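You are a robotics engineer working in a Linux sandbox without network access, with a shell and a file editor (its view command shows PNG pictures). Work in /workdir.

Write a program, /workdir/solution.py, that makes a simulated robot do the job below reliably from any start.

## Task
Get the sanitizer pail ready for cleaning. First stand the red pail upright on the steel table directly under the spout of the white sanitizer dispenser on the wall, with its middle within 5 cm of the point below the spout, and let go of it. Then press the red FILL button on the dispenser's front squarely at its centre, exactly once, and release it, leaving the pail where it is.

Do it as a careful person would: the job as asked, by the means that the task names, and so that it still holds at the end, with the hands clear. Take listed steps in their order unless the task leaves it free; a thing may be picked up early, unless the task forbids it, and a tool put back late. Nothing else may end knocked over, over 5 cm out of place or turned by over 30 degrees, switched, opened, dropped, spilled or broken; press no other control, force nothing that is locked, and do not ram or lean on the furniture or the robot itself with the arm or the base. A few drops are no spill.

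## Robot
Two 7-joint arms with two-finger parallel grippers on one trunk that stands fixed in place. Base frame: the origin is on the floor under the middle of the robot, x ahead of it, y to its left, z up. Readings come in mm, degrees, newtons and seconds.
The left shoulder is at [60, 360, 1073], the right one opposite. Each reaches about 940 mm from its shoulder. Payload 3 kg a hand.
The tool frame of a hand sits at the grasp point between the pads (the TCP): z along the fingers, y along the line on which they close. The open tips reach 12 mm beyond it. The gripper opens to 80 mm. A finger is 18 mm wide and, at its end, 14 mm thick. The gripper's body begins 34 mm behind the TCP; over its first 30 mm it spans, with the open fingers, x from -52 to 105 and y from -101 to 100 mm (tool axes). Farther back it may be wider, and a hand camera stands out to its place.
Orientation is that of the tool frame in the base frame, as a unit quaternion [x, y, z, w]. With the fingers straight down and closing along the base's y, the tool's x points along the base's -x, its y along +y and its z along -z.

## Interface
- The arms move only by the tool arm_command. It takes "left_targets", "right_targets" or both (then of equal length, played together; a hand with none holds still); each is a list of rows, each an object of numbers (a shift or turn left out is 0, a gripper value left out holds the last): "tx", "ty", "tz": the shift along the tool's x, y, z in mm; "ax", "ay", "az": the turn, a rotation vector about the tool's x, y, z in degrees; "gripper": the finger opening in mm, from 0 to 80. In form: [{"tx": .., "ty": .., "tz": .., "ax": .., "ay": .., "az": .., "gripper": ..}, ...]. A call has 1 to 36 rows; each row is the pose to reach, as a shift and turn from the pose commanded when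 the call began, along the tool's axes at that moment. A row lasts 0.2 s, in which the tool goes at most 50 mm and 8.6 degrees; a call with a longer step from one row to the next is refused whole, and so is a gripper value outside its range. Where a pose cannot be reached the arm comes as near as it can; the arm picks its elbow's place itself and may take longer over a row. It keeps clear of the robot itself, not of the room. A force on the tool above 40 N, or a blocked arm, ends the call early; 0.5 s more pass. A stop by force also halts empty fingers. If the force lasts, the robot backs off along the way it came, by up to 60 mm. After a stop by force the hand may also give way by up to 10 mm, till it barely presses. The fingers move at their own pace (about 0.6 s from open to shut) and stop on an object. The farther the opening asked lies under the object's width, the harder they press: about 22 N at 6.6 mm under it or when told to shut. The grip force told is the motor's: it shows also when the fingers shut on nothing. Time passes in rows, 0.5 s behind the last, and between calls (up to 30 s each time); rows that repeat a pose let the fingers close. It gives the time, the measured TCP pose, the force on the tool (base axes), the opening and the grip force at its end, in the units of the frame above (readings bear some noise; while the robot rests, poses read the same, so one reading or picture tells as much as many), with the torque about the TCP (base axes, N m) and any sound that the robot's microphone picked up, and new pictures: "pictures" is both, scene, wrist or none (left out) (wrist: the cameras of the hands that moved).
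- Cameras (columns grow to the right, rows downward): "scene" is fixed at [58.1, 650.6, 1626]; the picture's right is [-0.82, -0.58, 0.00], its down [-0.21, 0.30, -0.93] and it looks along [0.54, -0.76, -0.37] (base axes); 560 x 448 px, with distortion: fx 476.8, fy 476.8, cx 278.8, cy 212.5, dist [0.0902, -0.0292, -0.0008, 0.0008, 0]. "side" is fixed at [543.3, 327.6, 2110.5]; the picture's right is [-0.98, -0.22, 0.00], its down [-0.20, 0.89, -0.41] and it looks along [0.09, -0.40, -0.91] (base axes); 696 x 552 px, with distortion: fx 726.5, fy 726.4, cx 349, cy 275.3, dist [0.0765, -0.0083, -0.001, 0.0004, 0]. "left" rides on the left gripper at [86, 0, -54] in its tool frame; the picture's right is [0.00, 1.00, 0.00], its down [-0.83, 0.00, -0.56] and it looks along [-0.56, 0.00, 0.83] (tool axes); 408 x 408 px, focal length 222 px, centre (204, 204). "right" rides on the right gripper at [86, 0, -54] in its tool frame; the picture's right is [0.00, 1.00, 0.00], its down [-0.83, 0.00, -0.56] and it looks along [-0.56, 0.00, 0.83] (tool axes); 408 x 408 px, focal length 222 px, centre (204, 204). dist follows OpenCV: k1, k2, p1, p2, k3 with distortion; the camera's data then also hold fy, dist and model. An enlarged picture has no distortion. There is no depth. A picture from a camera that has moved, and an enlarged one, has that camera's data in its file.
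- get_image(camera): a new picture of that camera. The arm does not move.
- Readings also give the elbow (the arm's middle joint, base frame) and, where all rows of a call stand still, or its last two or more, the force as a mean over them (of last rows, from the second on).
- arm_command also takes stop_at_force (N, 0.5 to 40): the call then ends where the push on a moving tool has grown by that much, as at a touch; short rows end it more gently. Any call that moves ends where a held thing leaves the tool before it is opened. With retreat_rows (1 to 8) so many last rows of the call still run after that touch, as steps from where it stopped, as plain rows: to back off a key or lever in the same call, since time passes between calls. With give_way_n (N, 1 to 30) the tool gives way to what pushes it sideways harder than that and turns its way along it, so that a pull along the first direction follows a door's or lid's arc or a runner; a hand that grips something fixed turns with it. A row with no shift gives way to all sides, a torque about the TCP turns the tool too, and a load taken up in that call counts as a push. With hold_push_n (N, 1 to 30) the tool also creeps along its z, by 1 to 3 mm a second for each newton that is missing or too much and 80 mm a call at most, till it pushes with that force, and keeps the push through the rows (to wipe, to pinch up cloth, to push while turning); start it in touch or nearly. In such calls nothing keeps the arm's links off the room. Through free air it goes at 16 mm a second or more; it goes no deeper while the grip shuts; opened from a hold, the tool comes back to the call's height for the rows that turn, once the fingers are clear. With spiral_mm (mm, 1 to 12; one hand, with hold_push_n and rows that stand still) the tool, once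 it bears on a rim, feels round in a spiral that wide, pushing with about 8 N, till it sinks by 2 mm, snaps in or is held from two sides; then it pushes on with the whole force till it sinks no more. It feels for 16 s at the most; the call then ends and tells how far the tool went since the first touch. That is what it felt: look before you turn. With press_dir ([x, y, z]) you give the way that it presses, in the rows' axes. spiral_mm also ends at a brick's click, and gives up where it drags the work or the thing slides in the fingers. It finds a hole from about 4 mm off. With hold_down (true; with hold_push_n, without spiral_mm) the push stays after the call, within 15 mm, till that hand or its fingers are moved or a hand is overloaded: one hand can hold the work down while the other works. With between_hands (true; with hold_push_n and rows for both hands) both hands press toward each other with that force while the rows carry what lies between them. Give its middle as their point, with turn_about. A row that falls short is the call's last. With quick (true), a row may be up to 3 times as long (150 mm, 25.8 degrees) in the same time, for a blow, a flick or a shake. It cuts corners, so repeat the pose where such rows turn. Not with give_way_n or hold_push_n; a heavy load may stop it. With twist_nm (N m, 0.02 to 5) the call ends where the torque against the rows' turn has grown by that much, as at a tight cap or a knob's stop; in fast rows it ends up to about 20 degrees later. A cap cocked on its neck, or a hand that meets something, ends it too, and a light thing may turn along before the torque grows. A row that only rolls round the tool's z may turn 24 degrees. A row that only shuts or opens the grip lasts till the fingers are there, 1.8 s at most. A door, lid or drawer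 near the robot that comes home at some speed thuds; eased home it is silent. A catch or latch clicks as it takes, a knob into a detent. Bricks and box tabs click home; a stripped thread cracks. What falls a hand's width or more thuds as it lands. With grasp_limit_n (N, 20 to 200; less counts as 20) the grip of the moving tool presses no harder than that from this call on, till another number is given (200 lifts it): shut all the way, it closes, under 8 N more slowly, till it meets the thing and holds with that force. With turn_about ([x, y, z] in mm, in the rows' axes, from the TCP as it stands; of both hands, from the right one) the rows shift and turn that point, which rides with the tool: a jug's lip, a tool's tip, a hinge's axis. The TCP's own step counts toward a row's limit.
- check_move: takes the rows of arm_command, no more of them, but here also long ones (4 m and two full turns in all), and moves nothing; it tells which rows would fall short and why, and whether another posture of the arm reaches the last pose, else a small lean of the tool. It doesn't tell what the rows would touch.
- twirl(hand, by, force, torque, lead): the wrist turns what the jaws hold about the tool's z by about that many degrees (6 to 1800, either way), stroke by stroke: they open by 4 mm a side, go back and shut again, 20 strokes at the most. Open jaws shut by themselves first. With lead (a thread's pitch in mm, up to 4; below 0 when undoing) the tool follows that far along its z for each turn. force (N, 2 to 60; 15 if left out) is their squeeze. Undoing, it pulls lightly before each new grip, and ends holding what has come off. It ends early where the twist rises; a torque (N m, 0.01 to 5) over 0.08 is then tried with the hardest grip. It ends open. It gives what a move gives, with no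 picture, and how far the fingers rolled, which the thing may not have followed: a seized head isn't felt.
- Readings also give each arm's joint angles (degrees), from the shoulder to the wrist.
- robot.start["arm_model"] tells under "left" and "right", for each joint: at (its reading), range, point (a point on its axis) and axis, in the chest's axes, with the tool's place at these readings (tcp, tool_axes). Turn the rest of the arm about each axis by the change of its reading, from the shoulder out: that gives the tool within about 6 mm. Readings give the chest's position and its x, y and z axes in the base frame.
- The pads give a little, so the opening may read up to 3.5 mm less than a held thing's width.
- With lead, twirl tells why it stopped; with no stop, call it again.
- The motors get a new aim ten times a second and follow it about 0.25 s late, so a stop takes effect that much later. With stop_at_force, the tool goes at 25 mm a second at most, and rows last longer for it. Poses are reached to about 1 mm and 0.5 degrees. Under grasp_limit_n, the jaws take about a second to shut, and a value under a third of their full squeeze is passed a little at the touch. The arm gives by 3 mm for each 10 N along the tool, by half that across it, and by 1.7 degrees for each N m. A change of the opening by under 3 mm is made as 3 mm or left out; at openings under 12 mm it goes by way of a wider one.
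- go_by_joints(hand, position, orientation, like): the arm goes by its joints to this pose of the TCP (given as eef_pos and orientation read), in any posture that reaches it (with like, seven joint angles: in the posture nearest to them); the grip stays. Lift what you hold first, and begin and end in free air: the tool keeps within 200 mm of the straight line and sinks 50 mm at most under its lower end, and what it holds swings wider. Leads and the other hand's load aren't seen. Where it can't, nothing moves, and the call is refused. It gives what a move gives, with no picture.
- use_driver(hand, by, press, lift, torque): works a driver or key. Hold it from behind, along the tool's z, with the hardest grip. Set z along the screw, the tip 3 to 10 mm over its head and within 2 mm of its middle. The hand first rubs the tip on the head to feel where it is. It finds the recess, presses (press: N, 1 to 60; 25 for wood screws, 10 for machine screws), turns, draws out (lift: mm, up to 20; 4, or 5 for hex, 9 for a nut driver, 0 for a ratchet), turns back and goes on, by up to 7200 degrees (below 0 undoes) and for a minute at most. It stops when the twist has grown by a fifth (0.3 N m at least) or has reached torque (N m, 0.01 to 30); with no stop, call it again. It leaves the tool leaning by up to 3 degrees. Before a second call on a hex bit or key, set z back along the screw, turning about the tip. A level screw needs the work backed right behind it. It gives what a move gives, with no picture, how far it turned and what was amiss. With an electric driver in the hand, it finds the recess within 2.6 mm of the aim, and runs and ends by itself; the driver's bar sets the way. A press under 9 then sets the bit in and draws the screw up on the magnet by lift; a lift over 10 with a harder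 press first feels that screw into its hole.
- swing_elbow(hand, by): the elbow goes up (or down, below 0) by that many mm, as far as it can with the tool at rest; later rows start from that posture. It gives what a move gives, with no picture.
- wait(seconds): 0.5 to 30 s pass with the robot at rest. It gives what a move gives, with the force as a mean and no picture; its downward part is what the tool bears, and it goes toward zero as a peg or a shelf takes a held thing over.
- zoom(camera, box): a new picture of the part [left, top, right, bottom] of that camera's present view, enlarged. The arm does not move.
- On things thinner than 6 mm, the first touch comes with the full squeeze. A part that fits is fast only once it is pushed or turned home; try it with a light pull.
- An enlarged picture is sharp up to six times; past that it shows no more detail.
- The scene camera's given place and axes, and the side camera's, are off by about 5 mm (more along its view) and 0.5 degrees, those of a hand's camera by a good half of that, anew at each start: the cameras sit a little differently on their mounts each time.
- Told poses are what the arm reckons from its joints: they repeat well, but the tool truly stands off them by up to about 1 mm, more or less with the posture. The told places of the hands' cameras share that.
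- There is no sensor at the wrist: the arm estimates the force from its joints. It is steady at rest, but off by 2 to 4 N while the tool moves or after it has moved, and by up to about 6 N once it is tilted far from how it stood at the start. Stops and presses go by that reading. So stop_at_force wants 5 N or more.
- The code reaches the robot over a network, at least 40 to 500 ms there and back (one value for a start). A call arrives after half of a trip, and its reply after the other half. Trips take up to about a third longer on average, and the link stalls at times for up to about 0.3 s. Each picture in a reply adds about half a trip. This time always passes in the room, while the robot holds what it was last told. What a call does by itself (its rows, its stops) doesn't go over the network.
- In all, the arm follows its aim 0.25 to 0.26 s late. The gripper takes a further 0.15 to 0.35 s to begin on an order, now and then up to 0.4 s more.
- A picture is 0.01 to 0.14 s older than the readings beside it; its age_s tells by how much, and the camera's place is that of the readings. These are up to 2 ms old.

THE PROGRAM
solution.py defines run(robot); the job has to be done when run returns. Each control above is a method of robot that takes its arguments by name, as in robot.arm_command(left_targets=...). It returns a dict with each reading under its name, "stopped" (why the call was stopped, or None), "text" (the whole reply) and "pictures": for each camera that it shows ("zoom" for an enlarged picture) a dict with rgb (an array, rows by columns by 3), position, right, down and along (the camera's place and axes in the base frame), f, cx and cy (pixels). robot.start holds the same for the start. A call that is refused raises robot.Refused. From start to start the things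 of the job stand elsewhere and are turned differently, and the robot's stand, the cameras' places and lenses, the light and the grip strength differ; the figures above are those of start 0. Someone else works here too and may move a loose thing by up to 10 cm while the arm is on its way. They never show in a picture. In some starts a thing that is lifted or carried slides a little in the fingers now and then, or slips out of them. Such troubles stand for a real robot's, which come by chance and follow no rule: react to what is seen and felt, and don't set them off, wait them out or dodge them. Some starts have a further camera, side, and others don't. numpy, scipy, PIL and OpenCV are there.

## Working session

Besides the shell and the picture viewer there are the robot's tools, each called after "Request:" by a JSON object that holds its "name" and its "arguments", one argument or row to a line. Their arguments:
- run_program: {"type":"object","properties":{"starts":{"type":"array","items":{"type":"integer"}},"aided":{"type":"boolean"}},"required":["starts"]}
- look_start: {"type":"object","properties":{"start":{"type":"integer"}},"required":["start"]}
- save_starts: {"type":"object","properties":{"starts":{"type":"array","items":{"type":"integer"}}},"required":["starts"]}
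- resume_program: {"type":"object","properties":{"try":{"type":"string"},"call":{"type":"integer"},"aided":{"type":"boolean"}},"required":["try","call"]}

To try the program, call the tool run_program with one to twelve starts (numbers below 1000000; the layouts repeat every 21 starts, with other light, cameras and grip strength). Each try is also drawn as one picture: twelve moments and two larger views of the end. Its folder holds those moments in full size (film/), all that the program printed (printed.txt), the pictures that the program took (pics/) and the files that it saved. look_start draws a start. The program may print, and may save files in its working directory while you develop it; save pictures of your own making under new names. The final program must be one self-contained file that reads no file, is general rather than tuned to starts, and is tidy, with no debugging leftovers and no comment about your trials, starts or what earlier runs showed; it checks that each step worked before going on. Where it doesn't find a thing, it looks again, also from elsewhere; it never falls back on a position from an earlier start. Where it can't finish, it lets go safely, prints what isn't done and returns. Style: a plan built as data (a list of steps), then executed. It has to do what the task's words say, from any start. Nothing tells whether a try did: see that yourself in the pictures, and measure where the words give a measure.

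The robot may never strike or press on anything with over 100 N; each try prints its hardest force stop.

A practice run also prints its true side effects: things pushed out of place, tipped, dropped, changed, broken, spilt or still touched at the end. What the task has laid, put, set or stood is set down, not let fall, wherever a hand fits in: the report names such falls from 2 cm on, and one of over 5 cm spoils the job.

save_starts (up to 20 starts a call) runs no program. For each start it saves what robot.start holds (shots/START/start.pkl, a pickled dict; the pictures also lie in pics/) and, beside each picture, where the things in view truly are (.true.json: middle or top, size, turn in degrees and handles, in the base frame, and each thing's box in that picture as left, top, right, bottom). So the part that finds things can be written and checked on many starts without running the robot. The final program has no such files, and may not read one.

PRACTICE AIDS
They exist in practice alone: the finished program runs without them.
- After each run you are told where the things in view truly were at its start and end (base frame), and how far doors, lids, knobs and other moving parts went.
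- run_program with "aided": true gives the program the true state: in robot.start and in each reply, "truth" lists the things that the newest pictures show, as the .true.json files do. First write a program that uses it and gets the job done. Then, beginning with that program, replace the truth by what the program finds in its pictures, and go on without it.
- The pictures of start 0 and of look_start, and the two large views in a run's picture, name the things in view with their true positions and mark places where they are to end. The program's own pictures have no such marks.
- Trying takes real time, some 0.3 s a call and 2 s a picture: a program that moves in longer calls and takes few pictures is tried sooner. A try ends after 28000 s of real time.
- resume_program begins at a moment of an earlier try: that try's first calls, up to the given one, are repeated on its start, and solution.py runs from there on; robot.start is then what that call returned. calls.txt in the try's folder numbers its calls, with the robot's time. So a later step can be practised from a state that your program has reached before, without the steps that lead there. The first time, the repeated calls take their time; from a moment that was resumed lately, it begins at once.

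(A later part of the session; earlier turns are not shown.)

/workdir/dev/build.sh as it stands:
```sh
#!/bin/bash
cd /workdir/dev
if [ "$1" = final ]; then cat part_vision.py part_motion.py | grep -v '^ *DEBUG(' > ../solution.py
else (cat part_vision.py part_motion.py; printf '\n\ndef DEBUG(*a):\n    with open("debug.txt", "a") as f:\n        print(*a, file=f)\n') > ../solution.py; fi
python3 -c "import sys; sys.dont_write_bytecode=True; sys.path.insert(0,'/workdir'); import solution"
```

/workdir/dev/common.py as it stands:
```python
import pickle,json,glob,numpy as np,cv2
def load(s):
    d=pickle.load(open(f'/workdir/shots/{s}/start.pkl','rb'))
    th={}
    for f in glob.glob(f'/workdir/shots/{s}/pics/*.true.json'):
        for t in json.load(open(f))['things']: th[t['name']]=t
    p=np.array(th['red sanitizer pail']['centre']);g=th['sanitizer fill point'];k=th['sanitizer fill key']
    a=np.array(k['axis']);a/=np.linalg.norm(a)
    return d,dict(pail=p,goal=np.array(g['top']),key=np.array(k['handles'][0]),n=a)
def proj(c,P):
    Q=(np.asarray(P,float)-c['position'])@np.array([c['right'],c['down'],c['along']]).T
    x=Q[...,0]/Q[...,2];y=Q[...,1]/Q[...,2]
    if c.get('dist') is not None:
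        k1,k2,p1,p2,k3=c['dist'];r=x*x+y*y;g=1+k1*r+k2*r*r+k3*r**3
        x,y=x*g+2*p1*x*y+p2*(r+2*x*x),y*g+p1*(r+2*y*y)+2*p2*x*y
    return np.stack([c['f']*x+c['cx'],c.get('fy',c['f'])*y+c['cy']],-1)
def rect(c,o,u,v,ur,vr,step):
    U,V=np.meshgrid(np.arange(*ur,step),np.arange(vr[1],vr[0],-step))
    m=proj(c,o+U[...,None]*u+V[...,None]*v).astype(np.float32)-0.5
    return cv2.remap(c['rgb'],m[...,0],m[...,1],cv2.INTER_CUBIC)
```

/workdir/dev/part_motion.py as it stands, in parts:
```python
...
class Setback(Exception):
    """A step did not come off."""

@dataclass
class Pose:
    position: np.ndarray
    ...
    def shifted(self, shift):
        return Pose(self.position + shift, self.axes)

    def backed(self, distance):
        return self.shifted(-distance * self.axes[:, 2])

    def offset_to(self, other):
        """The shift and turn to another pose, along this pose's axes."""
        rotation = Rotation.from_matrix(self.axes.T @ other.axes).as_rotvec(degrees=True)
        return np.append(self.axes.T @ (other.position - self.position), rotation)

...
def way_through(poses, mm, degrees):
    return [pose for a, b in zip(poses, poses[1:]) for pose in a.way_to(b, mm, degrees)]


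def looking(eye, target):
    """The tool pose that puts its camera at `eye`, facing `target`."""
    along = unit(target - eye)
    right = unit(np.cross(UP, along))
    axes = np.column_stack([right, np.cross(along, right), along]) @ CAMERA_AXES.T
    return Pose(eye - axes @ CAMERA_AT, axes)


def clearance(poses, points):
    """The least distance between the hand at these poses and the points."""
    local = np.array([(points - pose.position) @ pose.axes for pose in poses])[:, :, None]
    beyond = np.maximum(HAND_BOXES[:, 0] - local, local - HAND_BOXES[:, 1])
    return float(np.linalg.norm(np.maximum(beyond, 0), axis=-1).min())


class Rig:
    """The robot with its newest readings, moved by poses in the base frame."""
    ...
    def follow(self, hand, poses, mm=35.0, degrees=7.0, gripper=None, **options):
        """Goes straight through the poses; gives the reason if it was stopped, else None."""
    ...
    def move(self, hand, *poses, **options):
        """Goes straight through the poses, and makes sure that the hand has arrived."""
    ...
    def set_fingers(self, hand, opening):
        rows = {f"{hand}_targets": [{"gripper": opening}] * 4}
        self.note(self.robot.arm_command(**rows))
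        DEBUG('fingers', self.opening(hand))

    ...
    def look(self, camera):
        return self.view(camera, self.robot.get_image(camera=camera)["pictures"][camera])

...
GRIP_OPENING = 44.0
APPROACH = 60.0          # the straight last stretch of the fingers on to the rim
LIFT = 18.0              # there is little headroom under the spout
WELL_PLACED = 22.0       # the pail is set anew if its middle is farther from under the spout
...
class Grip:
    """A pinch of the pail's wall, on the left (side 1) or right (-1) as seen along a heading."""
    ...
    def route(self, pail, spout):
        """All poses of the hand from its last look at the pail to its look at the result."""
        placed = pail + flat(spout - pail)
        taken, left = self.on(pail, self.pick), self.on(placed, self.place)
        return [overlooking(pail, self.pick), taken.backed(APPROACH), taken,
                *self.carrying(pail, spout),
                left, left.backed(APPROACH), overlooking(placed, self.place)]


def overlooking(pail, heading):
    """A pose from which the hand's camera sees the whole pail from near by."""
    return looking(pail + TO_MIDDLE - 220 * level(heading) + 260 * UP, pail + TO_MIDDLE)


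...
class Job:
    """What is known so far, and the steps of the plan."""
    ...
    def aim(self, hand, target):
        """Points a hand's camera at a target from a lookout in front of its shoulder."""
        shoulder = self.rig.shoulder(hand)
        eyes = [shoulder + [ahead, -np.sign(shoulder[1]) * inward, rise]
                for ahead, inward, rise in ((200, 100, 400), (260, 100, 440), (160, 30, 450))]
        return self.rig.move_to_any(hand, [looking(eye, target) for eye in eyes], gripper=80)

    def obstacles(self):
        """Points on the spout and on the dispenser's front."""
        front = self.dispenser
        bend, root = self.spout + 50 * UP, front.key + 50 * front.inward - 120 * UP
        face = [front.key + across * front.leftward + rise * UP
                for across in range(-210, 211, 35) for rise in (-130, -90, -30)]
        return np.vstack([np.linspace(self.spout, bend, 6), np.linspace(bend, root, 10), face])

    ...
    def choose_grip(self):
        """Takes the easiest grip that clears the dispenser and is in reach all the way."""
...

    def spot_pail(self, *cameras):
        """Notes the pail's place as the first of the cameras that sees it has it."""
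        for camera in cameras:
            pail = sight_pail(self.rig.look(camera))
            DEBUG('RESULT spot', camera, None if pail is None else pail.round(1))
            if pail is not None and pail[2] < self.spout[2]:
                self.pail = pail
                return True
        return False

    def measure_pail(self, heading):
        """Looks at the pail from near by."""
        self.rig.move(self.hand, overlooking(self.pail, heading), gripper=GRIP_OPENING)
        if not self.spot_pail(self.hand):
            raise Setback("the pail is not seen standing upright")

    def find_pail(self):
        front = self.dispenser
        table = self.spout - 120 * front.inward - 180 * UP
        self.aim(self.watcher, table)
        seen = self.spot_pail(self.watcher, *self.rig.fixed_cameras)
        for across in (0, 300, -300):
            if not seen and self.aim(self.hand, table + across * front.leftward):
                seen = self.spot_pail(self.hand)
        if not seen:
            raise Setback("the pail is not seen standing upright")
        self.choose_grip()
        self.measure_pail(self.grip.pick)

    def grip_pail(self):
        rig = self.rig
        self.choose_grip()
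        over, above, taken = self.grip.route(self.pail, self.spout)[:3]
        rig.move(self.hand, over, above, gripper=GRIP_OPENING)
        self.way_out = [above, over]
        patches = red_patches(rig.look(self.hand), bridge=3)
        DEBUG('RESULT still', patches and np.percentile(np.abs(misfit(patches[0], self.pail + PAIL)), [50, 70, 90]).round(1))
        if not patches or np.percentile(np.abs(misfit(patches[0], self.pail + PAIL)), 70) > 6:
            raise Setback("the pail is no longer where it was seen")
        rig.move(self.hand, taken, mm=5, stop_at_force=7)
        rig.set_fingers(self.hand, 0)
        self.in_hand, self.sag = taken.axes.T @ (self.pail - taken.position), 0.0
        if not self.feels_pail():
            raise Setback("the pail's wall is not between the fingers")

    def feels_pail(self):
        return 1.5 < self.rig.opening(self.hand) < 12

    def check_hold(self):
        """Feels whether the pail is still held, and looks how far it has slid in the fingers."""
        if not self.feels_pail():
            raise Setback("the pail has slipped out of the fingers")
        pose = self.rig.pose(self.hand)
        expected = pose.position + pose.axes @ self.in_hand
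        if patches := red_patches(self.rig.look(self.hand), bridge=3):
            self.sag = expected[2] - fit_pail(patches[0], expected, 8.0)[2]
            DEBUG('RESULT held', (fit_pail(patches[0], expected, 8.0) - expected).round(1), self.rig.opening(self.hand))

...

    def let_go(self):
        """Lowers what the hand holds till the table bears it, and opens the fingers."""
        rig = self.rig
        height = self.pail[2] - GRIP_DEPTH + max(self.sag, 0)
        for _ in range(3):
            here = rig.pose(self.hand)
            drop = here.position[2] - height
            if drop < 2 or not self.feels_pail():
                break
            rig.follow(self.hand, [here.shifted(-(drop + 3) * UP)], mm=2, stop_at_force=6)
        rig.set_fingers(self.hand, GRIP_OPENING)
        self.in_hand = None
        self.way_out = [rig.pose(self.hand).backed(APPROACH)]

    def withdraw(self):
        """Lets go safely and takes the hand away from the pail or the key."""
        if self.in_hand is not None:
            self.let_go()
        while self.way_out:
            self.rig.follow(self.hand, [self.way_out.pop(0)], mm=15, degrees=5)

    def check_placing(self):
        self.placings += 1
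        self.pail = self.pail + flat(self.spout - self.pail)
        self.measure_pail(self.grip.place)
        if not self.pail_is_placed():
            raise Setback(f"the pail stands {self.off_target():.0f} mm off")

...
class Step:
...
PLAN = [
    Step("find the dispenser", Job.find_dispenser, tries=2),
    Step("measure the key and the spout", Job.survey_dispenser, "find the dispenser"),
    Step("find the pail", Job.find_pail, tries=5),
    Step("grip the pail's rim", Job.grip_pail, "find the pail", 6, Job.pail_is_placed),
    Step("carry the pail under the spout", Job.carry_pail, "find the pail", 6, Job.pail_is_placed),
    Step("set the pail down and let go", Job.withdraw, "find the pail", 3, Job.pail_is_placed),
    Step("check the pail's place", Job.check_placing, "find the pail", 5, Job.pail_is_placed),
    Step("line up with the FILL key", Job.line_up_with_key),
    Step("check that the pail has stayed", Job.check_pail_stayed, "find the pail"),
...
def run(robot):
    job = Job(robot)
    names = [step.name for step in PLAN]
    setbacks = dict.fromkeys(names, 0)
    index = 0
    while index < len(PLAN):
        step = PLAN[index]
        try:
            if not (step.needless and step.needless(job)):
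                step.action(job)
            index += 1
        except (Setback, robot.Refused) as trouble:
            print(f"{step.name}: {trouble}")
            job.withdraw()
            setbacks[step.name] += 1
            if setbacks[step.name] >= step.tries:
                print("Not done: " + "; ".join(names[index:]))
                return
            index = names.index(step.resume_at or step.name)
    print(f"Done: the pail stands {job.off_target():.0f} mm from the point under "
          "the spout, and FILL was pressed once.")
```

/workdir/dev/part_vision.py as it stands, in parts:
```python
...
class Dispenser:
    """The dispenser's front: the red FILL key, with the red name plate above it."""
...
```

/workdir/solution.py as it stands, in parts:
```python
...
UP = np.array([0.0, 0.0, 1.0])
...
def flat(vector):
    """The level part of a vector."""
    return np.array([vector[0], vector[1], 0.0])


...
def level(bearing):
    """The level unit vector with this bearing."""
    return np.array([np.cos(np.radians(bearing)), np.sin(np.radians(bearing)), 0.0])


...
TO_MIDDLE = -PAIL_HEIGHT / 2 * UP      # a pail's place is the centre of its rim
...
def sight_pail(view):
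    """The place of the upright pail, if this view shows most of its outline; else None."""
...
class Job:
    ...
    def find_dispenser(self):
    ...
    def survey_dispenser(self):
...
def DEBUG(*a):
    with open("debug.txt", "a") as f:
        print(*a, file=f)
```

View /workdir/runs/010_start1017/film.png

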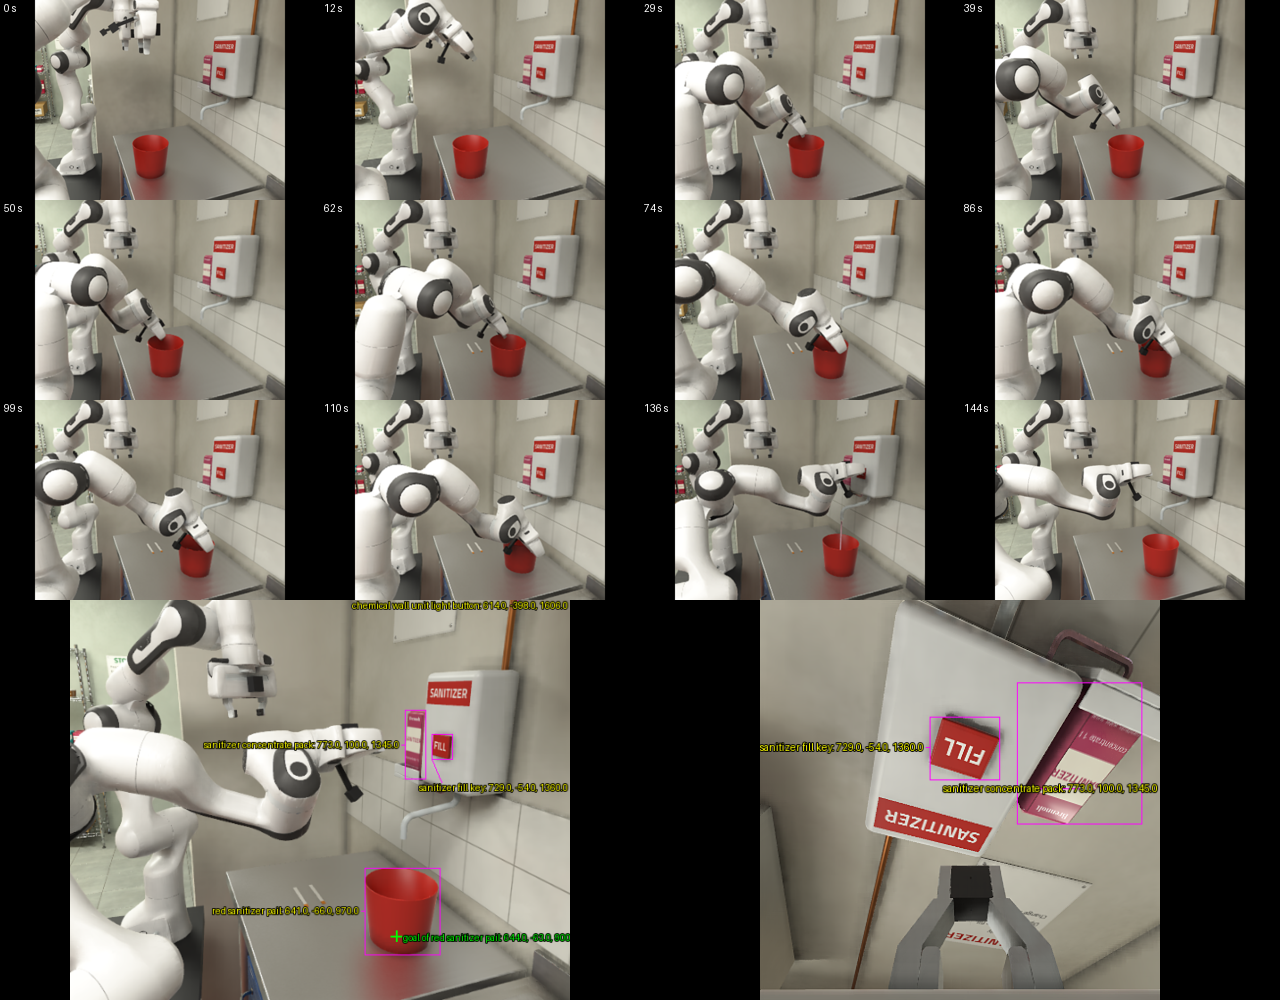

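```bash
cd /workdir && grep -v '^\.$' runs/010_start1017/debug.txt | awk '/passed its limit at 65 N/&&!f{f=NR} {a[NR]=$0} END{for(i=f-26;i<=f+9;i++) print a[i]}' | sed 's/the commanded pose.*//; s/the force on the tool//' | cut -c1-230; ls runs/010_start1017/pics | grep png | tr '\n' ' '
```

```text
check right every row is in reach
RESULT grip 1 0 0 0.5 20.2
move right 41.6 [360.0, -46.8, 1187.1] err [-0.9 -0.2  0.7] F [0.4, -1.2, 0.1] w 43.5 q [15.0, -29.4, 26.7, 128.8, 10.1, 73.0, 30.2] None
RESULT spot right [ 483.3  -33.1 1039.5]
check right every row is in reach
RESULT grip 1 0 0 0.5 21.0
move right 44.3 [444.7, 50.3, 1077.7] err [ 1.3 -0.1 -0.5] F [0.6, 1.1, -0.8] w 43.5 q [-1.2, -7.6, 51.7, 129.2, -29.0, 41.2, 62.9] None
RESULT still [1.3 2.3 2.6]
move right 47.9 [473.2, 48.0, 1026.6] err [-0.7 -0.3  0.1] F [0.4, 2.6, -1.8] w 43.5 q [-2.9, 3.7, 51.8, 127.8, -45.8, 39.2, 74.0] None
fingers 2.9
move right 51.1 [473.8, 48.8, 1044.0] err [-0.1  0.5 -0.5] F [-0.7, 1.1, -3.6] w 2.9 q [-3.2, 1.4, 52.0, 127.2, -41.5, 39.8, 69.8] None
RESULT held [-2.7  2.9  1.7] 2.9
move right 53.3 [527.0, 38.7, 1044.5] err [ 0.  0. -0.] F [-1.0, 1.7, -2.5] w 2.9 q [-3.8, 8.2, 49.0, 121.4, -46.3, 40.7, 68.0] None
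RESULT held [-3.   3.2  2.1] 2.9
move right 55.5 [580.1, 28.8, 1043.9] err [-0.  -0.3 -0.6] F [-0.2, 1.0, -2.5] w 2.6 q [-5.2, 15.6, 47.9, 114.3, -50.9, 43.1, 66.3] None
RESULT held [ -0.9   1.2 -14.2] 2.6
move right 57.4 [580.0, 28.8, 1044.0] err [-0.1  0.   6.2] F [-1.1, 0.4, -1.7] w 2.6 q [-5.1, 15.6, 47.8, 114.3, -50.8, 43.0, 66.3] stopped in row 4 (right hand):  changed by as much as was asked; 
move right 58.8 [579.9, 29.1, 1044.0] err [-0.1  0.3  6.2] F [-0.8, 0.7, -2.2] w 2.6 q [-5.0, 15.5, 47.7, 114.3, -50.8, 43.0, 66.3] stopped in row 3 (right hand):  changed by as much as was asked; 
move right 60.2 [579.8, 29.2, 1044.0] err [-0.1  0.1  6.2] F [-0.7, 0.4, -2.0] w 2.6 q [-4.9, 15.5, 47.6, 114.3, -50.8, 43.0, 66.3] stopped in row 4 (right hand):  changed by as much as was asked; 
fingers 43.8
move right 63.8 [549.9, 30.7, 1095.4] err [ 0.8  0.1 -0.1] F [-1.0, 1.3, -1.9] w 43.8 q [-7.4, 5.8, 51.1, 116.6, -39.2, 44.5, 59.7] None
check left every row is in reach
move left 65.1 [316.1, 188.4, 1428.2] err [-0.1  0.   0. ] F [0.1, 0.4, 1.1] w 80.0 q [42.5, -34.1, -5.2, 97.6, -1.5, 110.7, -14.4] None
RESULT spot left [ 755.8 -220.   654.1]
check right every row is in reach
RESULT grip -1 0 0 0.01 40.9
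move right 67.4 [566.0, -14.9, 1055.3] err [-61.8 219.8 256. ] F [-0.5, 1.6, 6.0] w 43.8 q [-12.0, 5.2, 48.6, 123.3, -32.6, 34.6, 51.8] stopped in row 4 (right hand):  passed its limit at 65 N (the readings are from after the stop
check left every row is in reach
move left 68.7 [316.0, 188.4, 1428.2] err [-0.2  0.1  0. ] F [1.2, 0.0, 0.0] w 80.0 q [42.5, -34.1, -5.1, 97.6, -1.5, 110.7, -14.4] None
RESULT spot left None
RESULT spot scene [ 598.1  -59.3 1039.5]
check right every row is in reach
RESULT grip -1 0 0 0.0 21.1
move right 71.5 [468.8, -73.8, 1184.7] err [-1.3  0.2 -0. ] F [0.3, -1.1, -0.2] w 43.8 q [-8.0, -19.3, 38.4, 119.1, 10.2, 70.8, 20.0] None
RESULT spot right [ 590.   -64.2 1039.4]
check right every row is in reach
000_left.png 000_right.png 000_scene.png 000_side.png 003_right.png 007_zoom.png 010_zoom.png 013_zoom.png 017_left.png 021_right.png 024_right.png 029_right.png 032_right.png 041_left.png 042_scene.png 045_right.png 048_right.png 054_right.png 056_right.png 059_right.png 068_left.png 074_left.png 075_scene.png 078_right.png 081_right.png 087_right.png 089_right.png 091_right.png 101_left.png 104_right.png 108_right.png 113_right.png 115_right.png 117_right.png 120_right.png 126_right.png 130_right.png 133_zoom.png 139_zoom.png 
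```

```bash
cd /workdir/dev && cat runs.py; python3 - <<'EOF'
from PIL import Image
fs=['068_left','074_left','041_left']
ims=[Image.open(f'/workdir/runs/010_start1017/pics/{f}.png').convert('RGB') for f in fs]
W=sum(i.width for i in ims); o=Image.new('RGB',(W,408)); x=0
for i in ims: o.paste(i,(x,0)); x+=i.width
o.save('/workdir/dev/v.png')
EOF
```

```text
import json,glob,os,re,numpy as np,cv2
from common import load
def pics(run):
    out=[];lastcam={}
    for f in sorted(glob.glob(f'/workdir/runs/{run}/pics/*.png')):
        p=json.load(open(f[:-4]+'.json'));p['rgb']=cv2.imread(f)[...,::-1];n,c=os.path.basename(f)[:-4].split('_')
        out.append((int(n),c,p))
    return out
def truth(run): return load(int(run.split('start')[1])%21)[1]
```

View /workdir/dev/v.png

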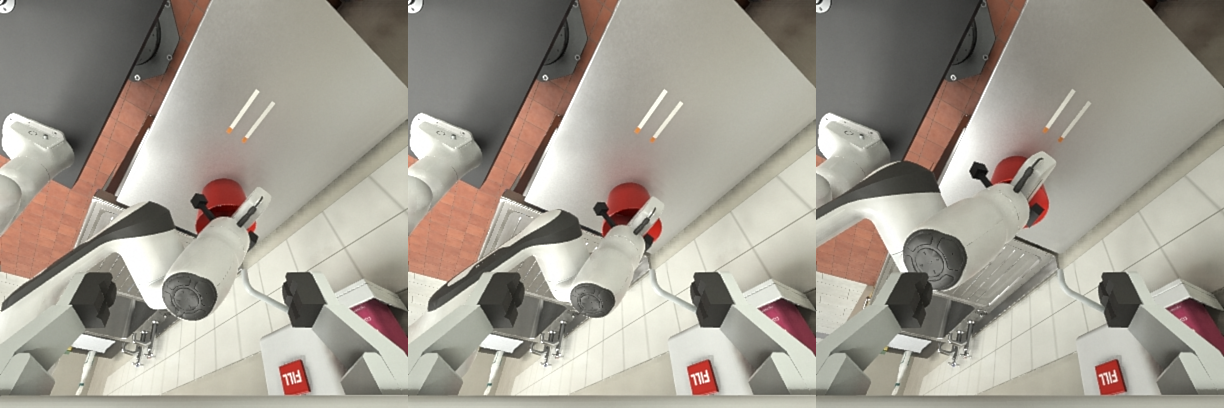

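```bash
cd /workdir/dev && python3 - <<'EOF'
s=open('part_motion.py').read()
def sub(a,b):
    global s
    assert s.count(a)==1,(a,s.count(a))
    s=s.replace(a,b)
start=s.index('    def spot_pail(self, *cameras):')
end=s.index('    def grip_pail(self):')
s=s[:start]+'''    def spot_pail(self, *cameras):
        """Notes the pail's place as the first of the cameras that sees it has it.

        A half hidden pail seems far away, so only a rim at a likely height counts.
        """
        for camera in cameras:
            pail = sight_pail(self.rig.look(camera))
            DEBUG('RESULT spot', camera, None if pail is None else pail.round(1))
            if pail is not None and HEADROOM[0] < self.spout[2] - pail[2] < HEADROOM[1]:
                self.pail = pail
                return True
        return False

    def measure_pail(self, heading):
        """Looks down on the pail from near by; tells whether it was seen."""
        self.rig.move(self.hand, overlooking(self.pail, heading), mm=25, gripper=GRIP_OPENING)
        return self.spot_pail(self.hand)

    def home_in_on_pail(self):
        """Looks from near by, till the pail is seen where the look before had it."""
        for _ in range(3):
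            expected = self.pail
            self.choose_grip()
            if not self.measure_pail(self.grip.pick):
                return False
            if np.linalg.norm(self.pail - expected) < 30:
                return True
        return False

    def find_pail(self):
        if self.pail is not None and self.home_in_on_pail():
            return
        front = self.dispenser
        table = self.spout - 120 * front.inward - 180 * UP
        self.aim(self.watcher, table)
        if self.spot_pail(self.watcher, *self.rig.fixed_cameras) and self.home_in_on_pail():
            return
        for across in (0, 300, -300):
            if (self.aim(self.hand, table + across * front.leftward)
                    and self.spot_pail(self.hand) and self.home_in_on_pail()):
                return
        raise Setback("the pail is not seen standing upright")

'''+s[end:]
sub('''        rig.move(self.hand, over, above, gripper=GRIP_OPENING)
''','''        rig.move(self.hand, over, above, mm=20, gripper=GRIP_OPENING)
''')
start=s.index('    def let_go(self):')
end=s.index('    def withdraw(self):')
s=s[:start]+'''    def let_go(self):
        """Lowers what the hand holds till the table bears it, and opens the fingers."""
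        rig = self.rig
        for leeway in (2, 6, 6):
            drop = self.held_place()[2] - max(self.sag, 0) - self.pail[2]
            if drop < leeway or not self.feels_pail():
                break
            lower = rig.pose(self.hand).shifted(-(drop + 3) * UP)
            rig.follow(self.hand, [lower], mm=2, stop_at_force=6)
        rig.set_fingers(self.hand, GRIP_OPENING)
        self.pail = self.pail + flat(self.held_place() - self.pail)
        self.in_hand = None
        self.way_out = [rig.pose(self.hand).backed(APPROACH)]

'''+s[end:]
sub('''    def feels_pail(self):
''','''    def held_place(self):
        """Where the gripped pail is, unless it has slid."""
        pose = self.rig.pose(self.hand)
        return pose.position + pose.axes @ self.in_hand

    def feels_pail(self):
''')
sub('''        pose = self.rig.pose(self.hand)
        expected = pose.position + pose.axes @ self.in_hand
        if patches''','''        expected = self.held_place()
        if patches''')
sub('''        self.pail = self.pail + flat(self.spout - self.pail)
        self.measure_pail(self.grip.place)
''','''        if not self.measure_pail(self.grip.place):
            raise Setback("the pail is not seen standing upright")
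''')
sub('''LIFT = 18.0 ''','''HEADROOM = (30.0, 190.0)     # the least and the most between the pail's rim and the spout
LIFT = 18.0 ''')
sub('''    Step("set the pail down and let go", Job.withdraw, "find the pail", 3, Job.pail_is_placed),
    Step("check the pail's place", Job.check_placing, "find the pail", 5, Job.pail_is_placed),
''','''    Step("set the pail down and let go", Job.withdraw),
    Step("check the pail's place", Job.check_placing, "find the pail", 5),
''')
sub('''except (Setback, robot.Refused) as trouble:''','''except (Setback, robot.Refused, ValueError, cv2.error) as trouble:''')
open('part_motion.py','w').write(s)
EOF
./build.sh && cat >> ../solution.py <<'EOF'


# ---- test harness: false beliefs and an unreachable aim
_grip = Job.grip_pail
_n = [0]
def _bad_grip(self):
    _n[0] += 1
    if _n[0] == 1:
        self.pail = self.pail + np.array([50.0, -70.0, 0])
    elif _n[0] == 2:
        self.pail = self.pail + np.array([0.0, 24.0, 0])
        global misfit
        _m = misfit
        misfit = lambda *a, **k: np.zeros(20)
        try:
            return _grip(self)
        finally:
            misfit = _m
    elif _n[0] == 3:
        self.pail = self.pail + np.array([0.0, -70.0, 0])
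        _m = misfit
        misfit = lambda *a, **k: np.zeros(20)
        try:
            return _grip(self)
        finally:
            misfit = _m
    return _grip(self)
PLAN[3].action = _bad_grip
_run = run
def run(robot):
    rig = Rig(robot)
    p = rig.pose("right")
    r = rig.follow("right", [p.shifted(np.array([0, -250.0, 330.0]))])
    print("short:", r, (rig.pose("right").position - p.position).round(0), [l for l in rig.readings["text"].splitlines() if not l.startswith(("left", "right", "chest"))])
    rig.follow("right", [p])
    print("back:", rig.pose("right").offset_to(p).round(1))
    rig.follow("right", [p])
    print("back:", rig.pose("right").offset_to(p).round(1))
    _run(robot)
EOF
```

```text
(no output)
```

Request:
{"name": "run_program", "arguments": {
  "starts": [1017,1],
  "aided": true
}}

```text
start 1017: the program ran to its end; ended at 117 s after 82 calls; force stops 0; side effects: none; picture: runs/011_start1017/film.png
truly, at the start (base frame, mm): red sanitizer pail middle [409.0, -23.0, 970.0], turned 17.0 degrees; sanitizer fill point top [644.0, -63.0, 900.0], turned 96.0 degrees; sanitizer fill key middle [729.0, -54.0, 1360.0], slid to -0.0 (shut 0.0, open 4.0); chemical wall unit light button middle [614.0, -398.0, 1606.0], slid to -0.0 (shut 0.0, open 2.0)
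truly, at the end (base frame, mm): red sanitizer pail middle [645.0, -58.0, 970.0], turned 22.0 degrees; sanitizer fill point top [644.0, -63.0, 900.0], turned 96.0 degrees; sanitizer fill key middle [729.0, -54.0, 1360.0], slid to -0.0 (shut 0.0, open 4.0); sanitizer concentrate pack middle [773.0, 100.0, 1345.0], turned -84.0 degrees; chemical wall unit light button middle [614.0, -398.0, 1606.0], slid to -0.0 (shut 0.0, open 2.0)
truly, parts that move: sanitizer fill key slides from 0 (shut) to 4 (open) mm: -0 at the start, -0 to 4 on the way, -0 at the end; chemical wall unit light button slides from 0 (shut) to 2 (open) mm: -0 at the start, -0 to -0 on the way, -0 at the end
short: None [ -0. -63.  81.] ['clock: 1.8']
back: [ 0.2  0.   0.4 -0.1 -0.1  0. ]
back: [0.2 0.2 0.4 0.  0.  0. ]
grip the pail's rim: the pail is no longer where it was seen
grip the pail's rim: stopped in row 8 (right hand): the force on the tool changed by as much as was asked; the commanded pose now lies on the row's line, as far along as the tool got
grip the pail's rim: the pail's wall is not between the fingers
Done: the pail stands 8 mm from the point under the spout, and FILL was pressed once.

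start 1: the program ran to its end; ended at 109 s after 82 calls; force stops 0; side effects: none; picture: runs/011_start1/film.png
truly, at the start (base frame, mm): red sanitizer pail middle [540.0, -37.0, 970.0], turned -165.0 degrees; sanitizer fill point top [754.0, 59.0, 900.0], turned 94.0 degrees; sanitizer fill key middle [839.0, 64.0, 1360.0], slid to -0.0 (shut 0.0, open 4.0)
truly, at the end (base frame, mm): red sanitizer pail middle [758.0, 63.0, 970.0], turned -162.0 degrees; sanitizer fill point top [754.0, 59.0, 900.0], turned 94.0 degrees; sanitizer fill key middle [839.0, 64.0, 1360.0], slid to -0.0 (shut 0.0, open 4.0); sanitizer concentrate pack middle [890.0, 215.0, 1345.0], turned -86.0 degrees
truly, parts that move: sanitizer fill key slides from 0 (shut) to 4 (open) mm: -0 at the start, -0 to 3.2 on the way, -0 at the end
short: None [ -0. -42.  54.] ['clock: 1.4']
back: [-0.5 -0.6 -0.2  0.  -0.1 -0. ]
back: [0.1 0.4 0.  0.  0.  0. ]
grip the pail's rim: the pail is no longer where it was seen
grip the pail's rim: stopped in row 7 (left hand): the force on the tool changed by as much as was asked; the commanded pose now lies on the row's line, as far along as the tool got
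grip the pail's rim: the pail's wall is not between the fingers
Done: the pail stands 6 mm from the point under the spout, and FILL was pressed once.
```

```bash
cd /workdir/dev && ./build.sh && cat >> ../solution.py <<'EOF'


def run(robot):
    job = Job(robot)
    job.find_dispenser(); job.survey_dispenser(); job.find_pail()
    home = job.pail
    out = []
    for base, name in ((home, "start"), (home + flat(job.spout - home), "placed")):
        for b in range(0, 360, 45):
            job.pail = base + 100 * level(job.dispenser.bearing + b)
            if (job.pail - job.spout) @ job.dispenser.inward > 95:
                job.pail = job.pail - 20 * job.dispenser.inward
            try:
                job.choose_grip()
                out.append(f"{name}{b}:{job.grip.side},{round(job.grip.pick - job.dispenser.bearing)},{round(job.grip.place - job.dispenser.bearing)}")
            except Setback:
                out.append(f"{name}{b}:NONE")
    print(" ".join(out))
EOF
```

```text
(no output)
```

Request:
{"name": "run_program", "arguments": {
  "starts": [3,18,20,9,10],
  "aided": true
}}

```text
start 3: the program ran to its end; ended at 21 s after 33 calls; force stops 0; side effects: none; picture: runs/012_start3/film.png
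truly, at the start (base frame, mm): red sanitizer pail middle [316.0, 422.0, 970.0], turned 80.0 degrees; sanitizer fill point top [503.0, 559.0, 900.0], turned 135.0 degrees; sanitizer fill key middle [564.0, 619.0, 1360.0], slid to -0.0 (shut 0.0, open 4.0); chemical wall unit light button middle [691.0, 280.0, 1606.0], slid to -0.0 (shut 0.0, open 2.0)
truly, at the end (base frame, mm): red sanitizer pail middle [316.0, 422.0, 970.0], turned 80.0 degrees; sanitizer fill point top [503.0, 559.0, 900.0], turned 135.0 degrees; sanitizer fill key middle [564.0, 619.0, 1360.0], slid to -0.0 (shut 0.0, open 4.0)
truly, parts that move: sanitizer fill key slides from 0 (shut) to 4 (open) mm: -0 at the start, -0 to -0 on the way, -0 at the end; chemical wall unit light button slides from 0 (shut) to 2 (open) mm: -0 at the start, -0 to -0 on the way, -0 at the end
start0:-1,45,15 start45:1,-90,-30 start90:-1,75,0 start135:-1,90,15 start180:-1,75,30 start225:-1,60,15 start270:-1,45,15 start315:-1,45,15 placed0:NONE placed45:1,-15,-30 placed90:1,-45,-30 placed135:1,-75,-30 placed180:-1,30,15 placed225:-1,15,15 placed270:-1,0,0 placed315:-1,15,15

start 18: the program ran to its end; ended at 33 s after 33 calls; force stops 0; side effects: none; picture: runs/012_start18/film.png
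truly, at the start (base frame, mm): red sanitizer pail middle [386.0, 371.0, 970.0], turned 59.0 degrees; sanitizer fill point top [552.0, 513.0, 900.0], turned 128.0 degrees; sanitizer fill key middle [619.0, 566.0, 1360.0], slid to -0.0 (shut 0.0, open 4.0)
truly, at the end (base frame, mm): red sanitizer pail middle [386.0, 371.0, 970.0], turned 59.0 degrees; sanitizer fill point top [552.0, 513.0, 900.0], turned 128.0 degrees; sanitizer fill key middle [619.0, 566.0, 1360.0], slid to -0.0 (shut 0.0, open 4.0); sanitizer test strip middle [236.0, 511.0, 901.0], turned -52.0 degrees; sanitizer test strip middle [275.0, 542.0, 901.0], turned -52.0 degrees
truly, parts that move: sanitizer fill key slides from 0 (shut) to 4 (open) mm: -0 at the start, -0 to -0 on the way, -0 at the end
start0:-1,30,15 start45:-1,45,15 start90:-1,60,15 start135:-1,75,30 start180:-1,60,15 start225:-1,30,15 start270:-1,15,0 start315:-1,15,0 placed0:NONE placed45:1,-15,-30 placed90:1,-45,-30 placed135:1,-60,-30 placed180:-1,30,15 placed225:-1,0,0 placed270:-1,0,0 placed315:-1,15,15

start 20: the program ran to its end; ended at 24 s after 33 calls; force stops 0; side effects: none; picture: runs/012_start20/film.png
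truly, at the start (base frame, mm): red sanitizer pail middle [447.0, 421.0, 970.0], turned -113.0 degrees; sanitizer fill point top [520.0, 623.0, 900.0], turned 141.0 degrees; sanitizer fill key middle [574.0, 689.0, 1360.0], slid to -0.0 (shut 0.0, open 4.0)
truly, at the end (base frame, mm): red sanitizer pail middle [447.0, 421.0, 970.0], turned -113.0 degrees; sanitizer fill point top [520.0, 623.0, 900.0], turned 141.0 degrees; sanitizer fill key middle [574.0, 689.0, 1360.0], slid to -0.0 (shut 0.0, open 4.0)
truly, parts that move: sanitizer fill key slides from 0 (shut) to 4 (open) mm: -0 at the start, -0 to -0 on the way, -0 at the end; chemical wall unit light button slides from 0 (shut) to 2 (open) mm: -0 at the start, -0 to -0 on the way, -0 at the end
start0:-1,0,0 start45:-1,30,15 start90:-1,45,15 start135:-1,60,15 start180:-1,30,15 start225:-1,0,0 start270:-1,0,0 start315:-1,0,0 placed0:NONE placed45:1,-15,-15 placed90:1,-30,-15 placed135:1,-60,-30 placed180:-1,15,0 placed225:-1,0,0 placed270:-1,0,0 placed315:-1,15,15

start 9: the program ran to its end; ended at 18 s after 33 calls; force stops 0; side effects: none; picture: runs/012_start9/film.png
truly, at the start (base frame, mm): red sanitizer pail middle [409.0, -23.0, 970.0], turned 17.0 degrees; sanitizer fill point top [644.0, -63.0, 900.0], turned 96.0 degrees; sanitizer fill key middle [729.0, -54.0, 1360.0], slid to -0.0 (shut 0.0, open 4.0)
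truly, at the end (base frame, mm): red sanitizer pail middle [409.0, -23.0, 970.0], turned 17.0 degrees; sanitizer fill point top [644.0, -63.0, 900.0], turned 96.0 degrees; sanitizer fill key middle [729.0, -54.0, 1360.0], slid to -0.0 (shut 0.0, open 4.0); sanitizer test strip middle [447.0, 178.0, 901.0], turned -84.0 degrees; sanitizer test strip middle [497.0, 183.0, 901.0], turned -84.0 degrees
truly, parts that move: sanitizer fill key slides from 0 (shut) to 4 (open) mm: -0 at the start, -0 to -0 on the way, -0 at the end
start0:-1,15,0 start45:-1,15,0 start90:1,0,0 start135:1,0,0 start180:1,-15,0 start225:1,-30,-15 start270:1,-15,0 start315:1,0,0 placed0:NONE placed45:1,-15,-15 placed90:1,0,0 placed135:-1,0,0 placed180:-1,15,0 placed225:-1,15,0 placed270:-1,0,0 placed315:-1,15,15

start 10: the program ran to its end; ended at 19 s after 39 calls; force stops 0; side effects: none; picture: runs/012_start10/film.png
truly, at the start (base frame, mm): red sanitizer pail middle [640.0, 66.0, 970.0], turned -19.0 degrees; sanitizer fill point top [810.0, 1.0, 900.0], turned 91.0 degrees; sanitizer fill key middle [895.0, 2.0, 1360.0], slid to -0.0 (shut 0.0, open 4.0)
truly, at the end (base frame, mm): red sanitizer pail middle [640.0, 66.0, 970.0], turned -19.0 degrees; sanitizer fill point top [810.0, 1.0, 900.0], turned 91.0 degrees; sanitizer fill key middle [895.0, 2.0, 1360.0], slid to -0.0 (shut 0.0, open 4.0); sanitizer test strip middle [556.0, 295.0, 901.0], turned -89.0 degrees; sanitizer test strip middle [606.0, 295.0, 901.0], turned -89.0 degrees
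truly, parts that move: sanitizer fill key slides from 0 (shut) to 4 (open) mm: -0 at the start, -0 to -0 on the way, -0 at the end; chemical wall unit light button slides from 0 (shut) to 2 (open) mm: -0 at the start, -0 to -0 on the way, -0 at the end
start0:1,0,0 start45:1,0,0 start90:1,0,0 start135:1,-15,0 start180:1,-15,0 start225:1,0,0 start270:1,0,0 start315:1,0,0 placed0:NONE placed45:1,-15,-30 placed90:1,0,0 placed135:1,0,0 placed180:1,0,0 placed225:1,0,0 placed270:-1,-30,-15 placed315:NONE
```

```bash
cd /workdir/dev && tail -19 ../solution.py > harness_reach.txt && python3 - <<'EOF'
s=open('part_motion.py').read()
def sub(a,b):
    global s
    assert s.count(a)==1,(a,s.count(a))
    s=s.replace(a,b)
start=s.index('def overlooking(pail, heading):')
end=s.index('@dataclass\nclass Press:')
s=s[:start]+'''def overlooking(pail, heading, spout):
    """A pose short of the spout from which the hand's camera sees the whole pail."""
    middle, ahead = pail + TO_MIDDLE, level(heading)
    back = 220 + max((pail - spout) @ ahead, 0)
    return looking(middle - back * ahead + 260 * UP, middle)


'''+s[end:]
sub('[overlooking(pail, self.pick), taken','[overlooking(pail, self.pick, spout), taken')
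sub('overlooking(placed, self.place)]','overlooking(placed, self.place, spout)]')
sub('''        self.rig.move(self.hand, overlooking(self.pail, heading), mm=25, gripper=GRIP_OPENING)
''','''        pose = overlooking(self.pail, heading, self.spout)
        self.rig.move(self.hand, pose, mm=25, gripper=GRIP_OPENING)
''')
open('part_motion.py','w').write(s)
EOF
./build.sh; head -3 harness_reach.txt; cat harness_reach.txt >> ../solution.py; python3 -B -c "import sys; sys.path.insert(0,'/workdir'); import solution"
```

```text
        print(*a, file=f)
```

Request:
{"name": "run_program", "arguments": {
  "starts": [3,10],
  "aided": true
}}

```text
start 3: the program ran to its end; ended at 21 s after 33 calls; force stops 0; side effects: none; picture: runs/013_start3/film.png
truly, at the start (base frame, mm): red sanitizer pail middle [316.0, 422.0, 970.0], turned 80.0 degrees; sanitizer fill point top [503.0, 559.0, 900.0], turned 135.0 degrees; sanitizer fill key middle [564.0, 619.0, 1360.0], slid to -0.0 (shut 0.0, open 4.0); chemical wall unit light button middle [691.0, 280.0, 1606.0], slid to -0.0 (shut 0.0, open 2.0)
truly, at the end (base frame, mm): red sanitizer pail middle [316.0, 422.0, 970.0], turned 80.0 degrees; sanitizer fill point top [503.0, 559.0, 900.0], turned 135.0 degrees; sanitizer fill key middle [564.0, 619.0, 1360.0], slid to -0.0 (shut 0.0, open 4.0)
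truly, parts that move: sanitizer fill key slides from 0 (shut) to 4 (open) mm: -0 at the start, -0 to -0 on the way, -0 at the end; chemical wall unit light button slides from 0 (shut) to 2 (open) mm: -0 at the start, -0 to -0 on the way, -0 at the end
start0:-1,45,15 start45:1,-90,-30 start90:-1,75,0 start135:-1,90,15 start180:-1,75,30 start225:-1,60,15 start270:-1,45,15 start315:-1,45,15 placed0:NONE placed45:1,-15,-30 placed90:1,-45,-30 placed135:1,-75,-30 placed180:-1,30,15 placed225:-1,15,15 placed270:-1,0,0 placed315:-1,15,15

start 10: the program ran to its end; ended at 19 s after 39 calls; force stops 0; side effects: none; picture: runs/013_start10/film.png
truly, at the start (base frame, mm): red sanitizer pail middle [640.0, 66.0, 970.0], turned -19.0 degrees; sanitizer fill point top [810.0, 1.0, 900.0], turned 91.0 degrees; sanitizer fill key middle [895.0, 2.0, 1360.0], slid to -0.0 (shut 0.0, open 4.0)
truly, at the end (base frame, mm): red sanitizer pail middle [640.0, 66.0, 970.0], turned -19.0 degrees; sanitizer fill point top [810.0, 1.0, 900.0], turned 91.0 degrees; sanitizer fill key middle [895.0, 2.0, 1360.0], slid to -0.0 (shut 0.0, open 4.0); sanitizer test strip middle [556.0, 295.0, 901.0], turned -89.0 degrees; sanitizer test strip middle [606.0, 295.0, 901.0], turned -89.0 degrees
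truly, parts that move: sanitizer fill key slides from 0 (shut) to 4 (open) mm: -0 at the start, -0 to -0 on the way, -0 at the end; chemical wall unit light button slides from 0 (shut) to 2 (open) mm: -0 at the start, -0 to -0 on the way, -0 at the end
start0:1,0,0 start45:1,0,0 start90:1,0,0 start135:1,-15,0 start180:1,-15,0 start225:1,0,0 start270:1,0,0 start315:1,0,0 placed0:NONE placed45:1,0,-30 placed90:1,0,0 placed135:1,0,0 placed180:1,0,0 placed225:1,0,0 placed270:-1,-45,-15 placed315:NONE
```

```bash
cd /workdir/dev && ./build.sh && cat > t6.py <<'EOF'
import sys,itertools; sys.dont_write_bytecode=True; sys.path.insert(0,'/workdir')
import numpy as np, solution as S
j=S.Job.__new__(S.Job)
j.dispenser=S.Dispenser(np.array([860.,0,1360]),0.,S.FRONT_SIZES); j.spout=np.array([778.,0,1145])
ob=j.obstacles()
for d in (0,25,40,60,80):
    pail=np.array([778.+d,0,1040]);res=[]
    for side,pick,place in itertools.product((1,),range(-90,91,15),range(-45,46,15)):
        r=S.Grip(side,pick,place).route(pail,j.spout)
        seg=[round(S.clearance(S.way_through([a,b],15,5),ob)) for a,b in zip(r,r[1:])]
        res.append((min(seg),-abs(pick)-abs(place),pick,place,seg))
    res.sort(reverse=True)
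    print(d,'ok:',sum(r[0]>12 for r in res),'best',res[0][2:],'straight',[r[4] for r in res if r[2]==0==r[3]])
EOF
python3 t6.py
```

```text
0 ok: 48 best (0, 0, [25, 28, 19, 19, 19, 19, 24, 28, 25]) straight [[25, 28, 19, 19, 19, 19, 24, 28, 25]]
25 ok: 0 best (60, 0, [6, 18, 10, 9, 10, 14, 24, 28, 25]) straight [[7, 7, 0, 5, 12, 19, 24, 28, 25]]
40 ok: 0 best (-30, -45, [2, 10, 8, 3, 8, 5, 10, 14, 15]) straight [[0, 0, 0, 0, 8, 19, 24, 28, 25]]
60 ok: 0 best (0, 0, [0, 0, 4, 0, 0, 11, 24, 28, 25]) straight [[0, 0, 4, 0, 0, 11, 24, 28, 25]]
80 ok: 0 best (0, 0, [0, 0, 14, 0, 0, 8, 24, 28, 25]) straight [[0, 0, 14, 0, 0, 8, 24, 28, 25]]
```

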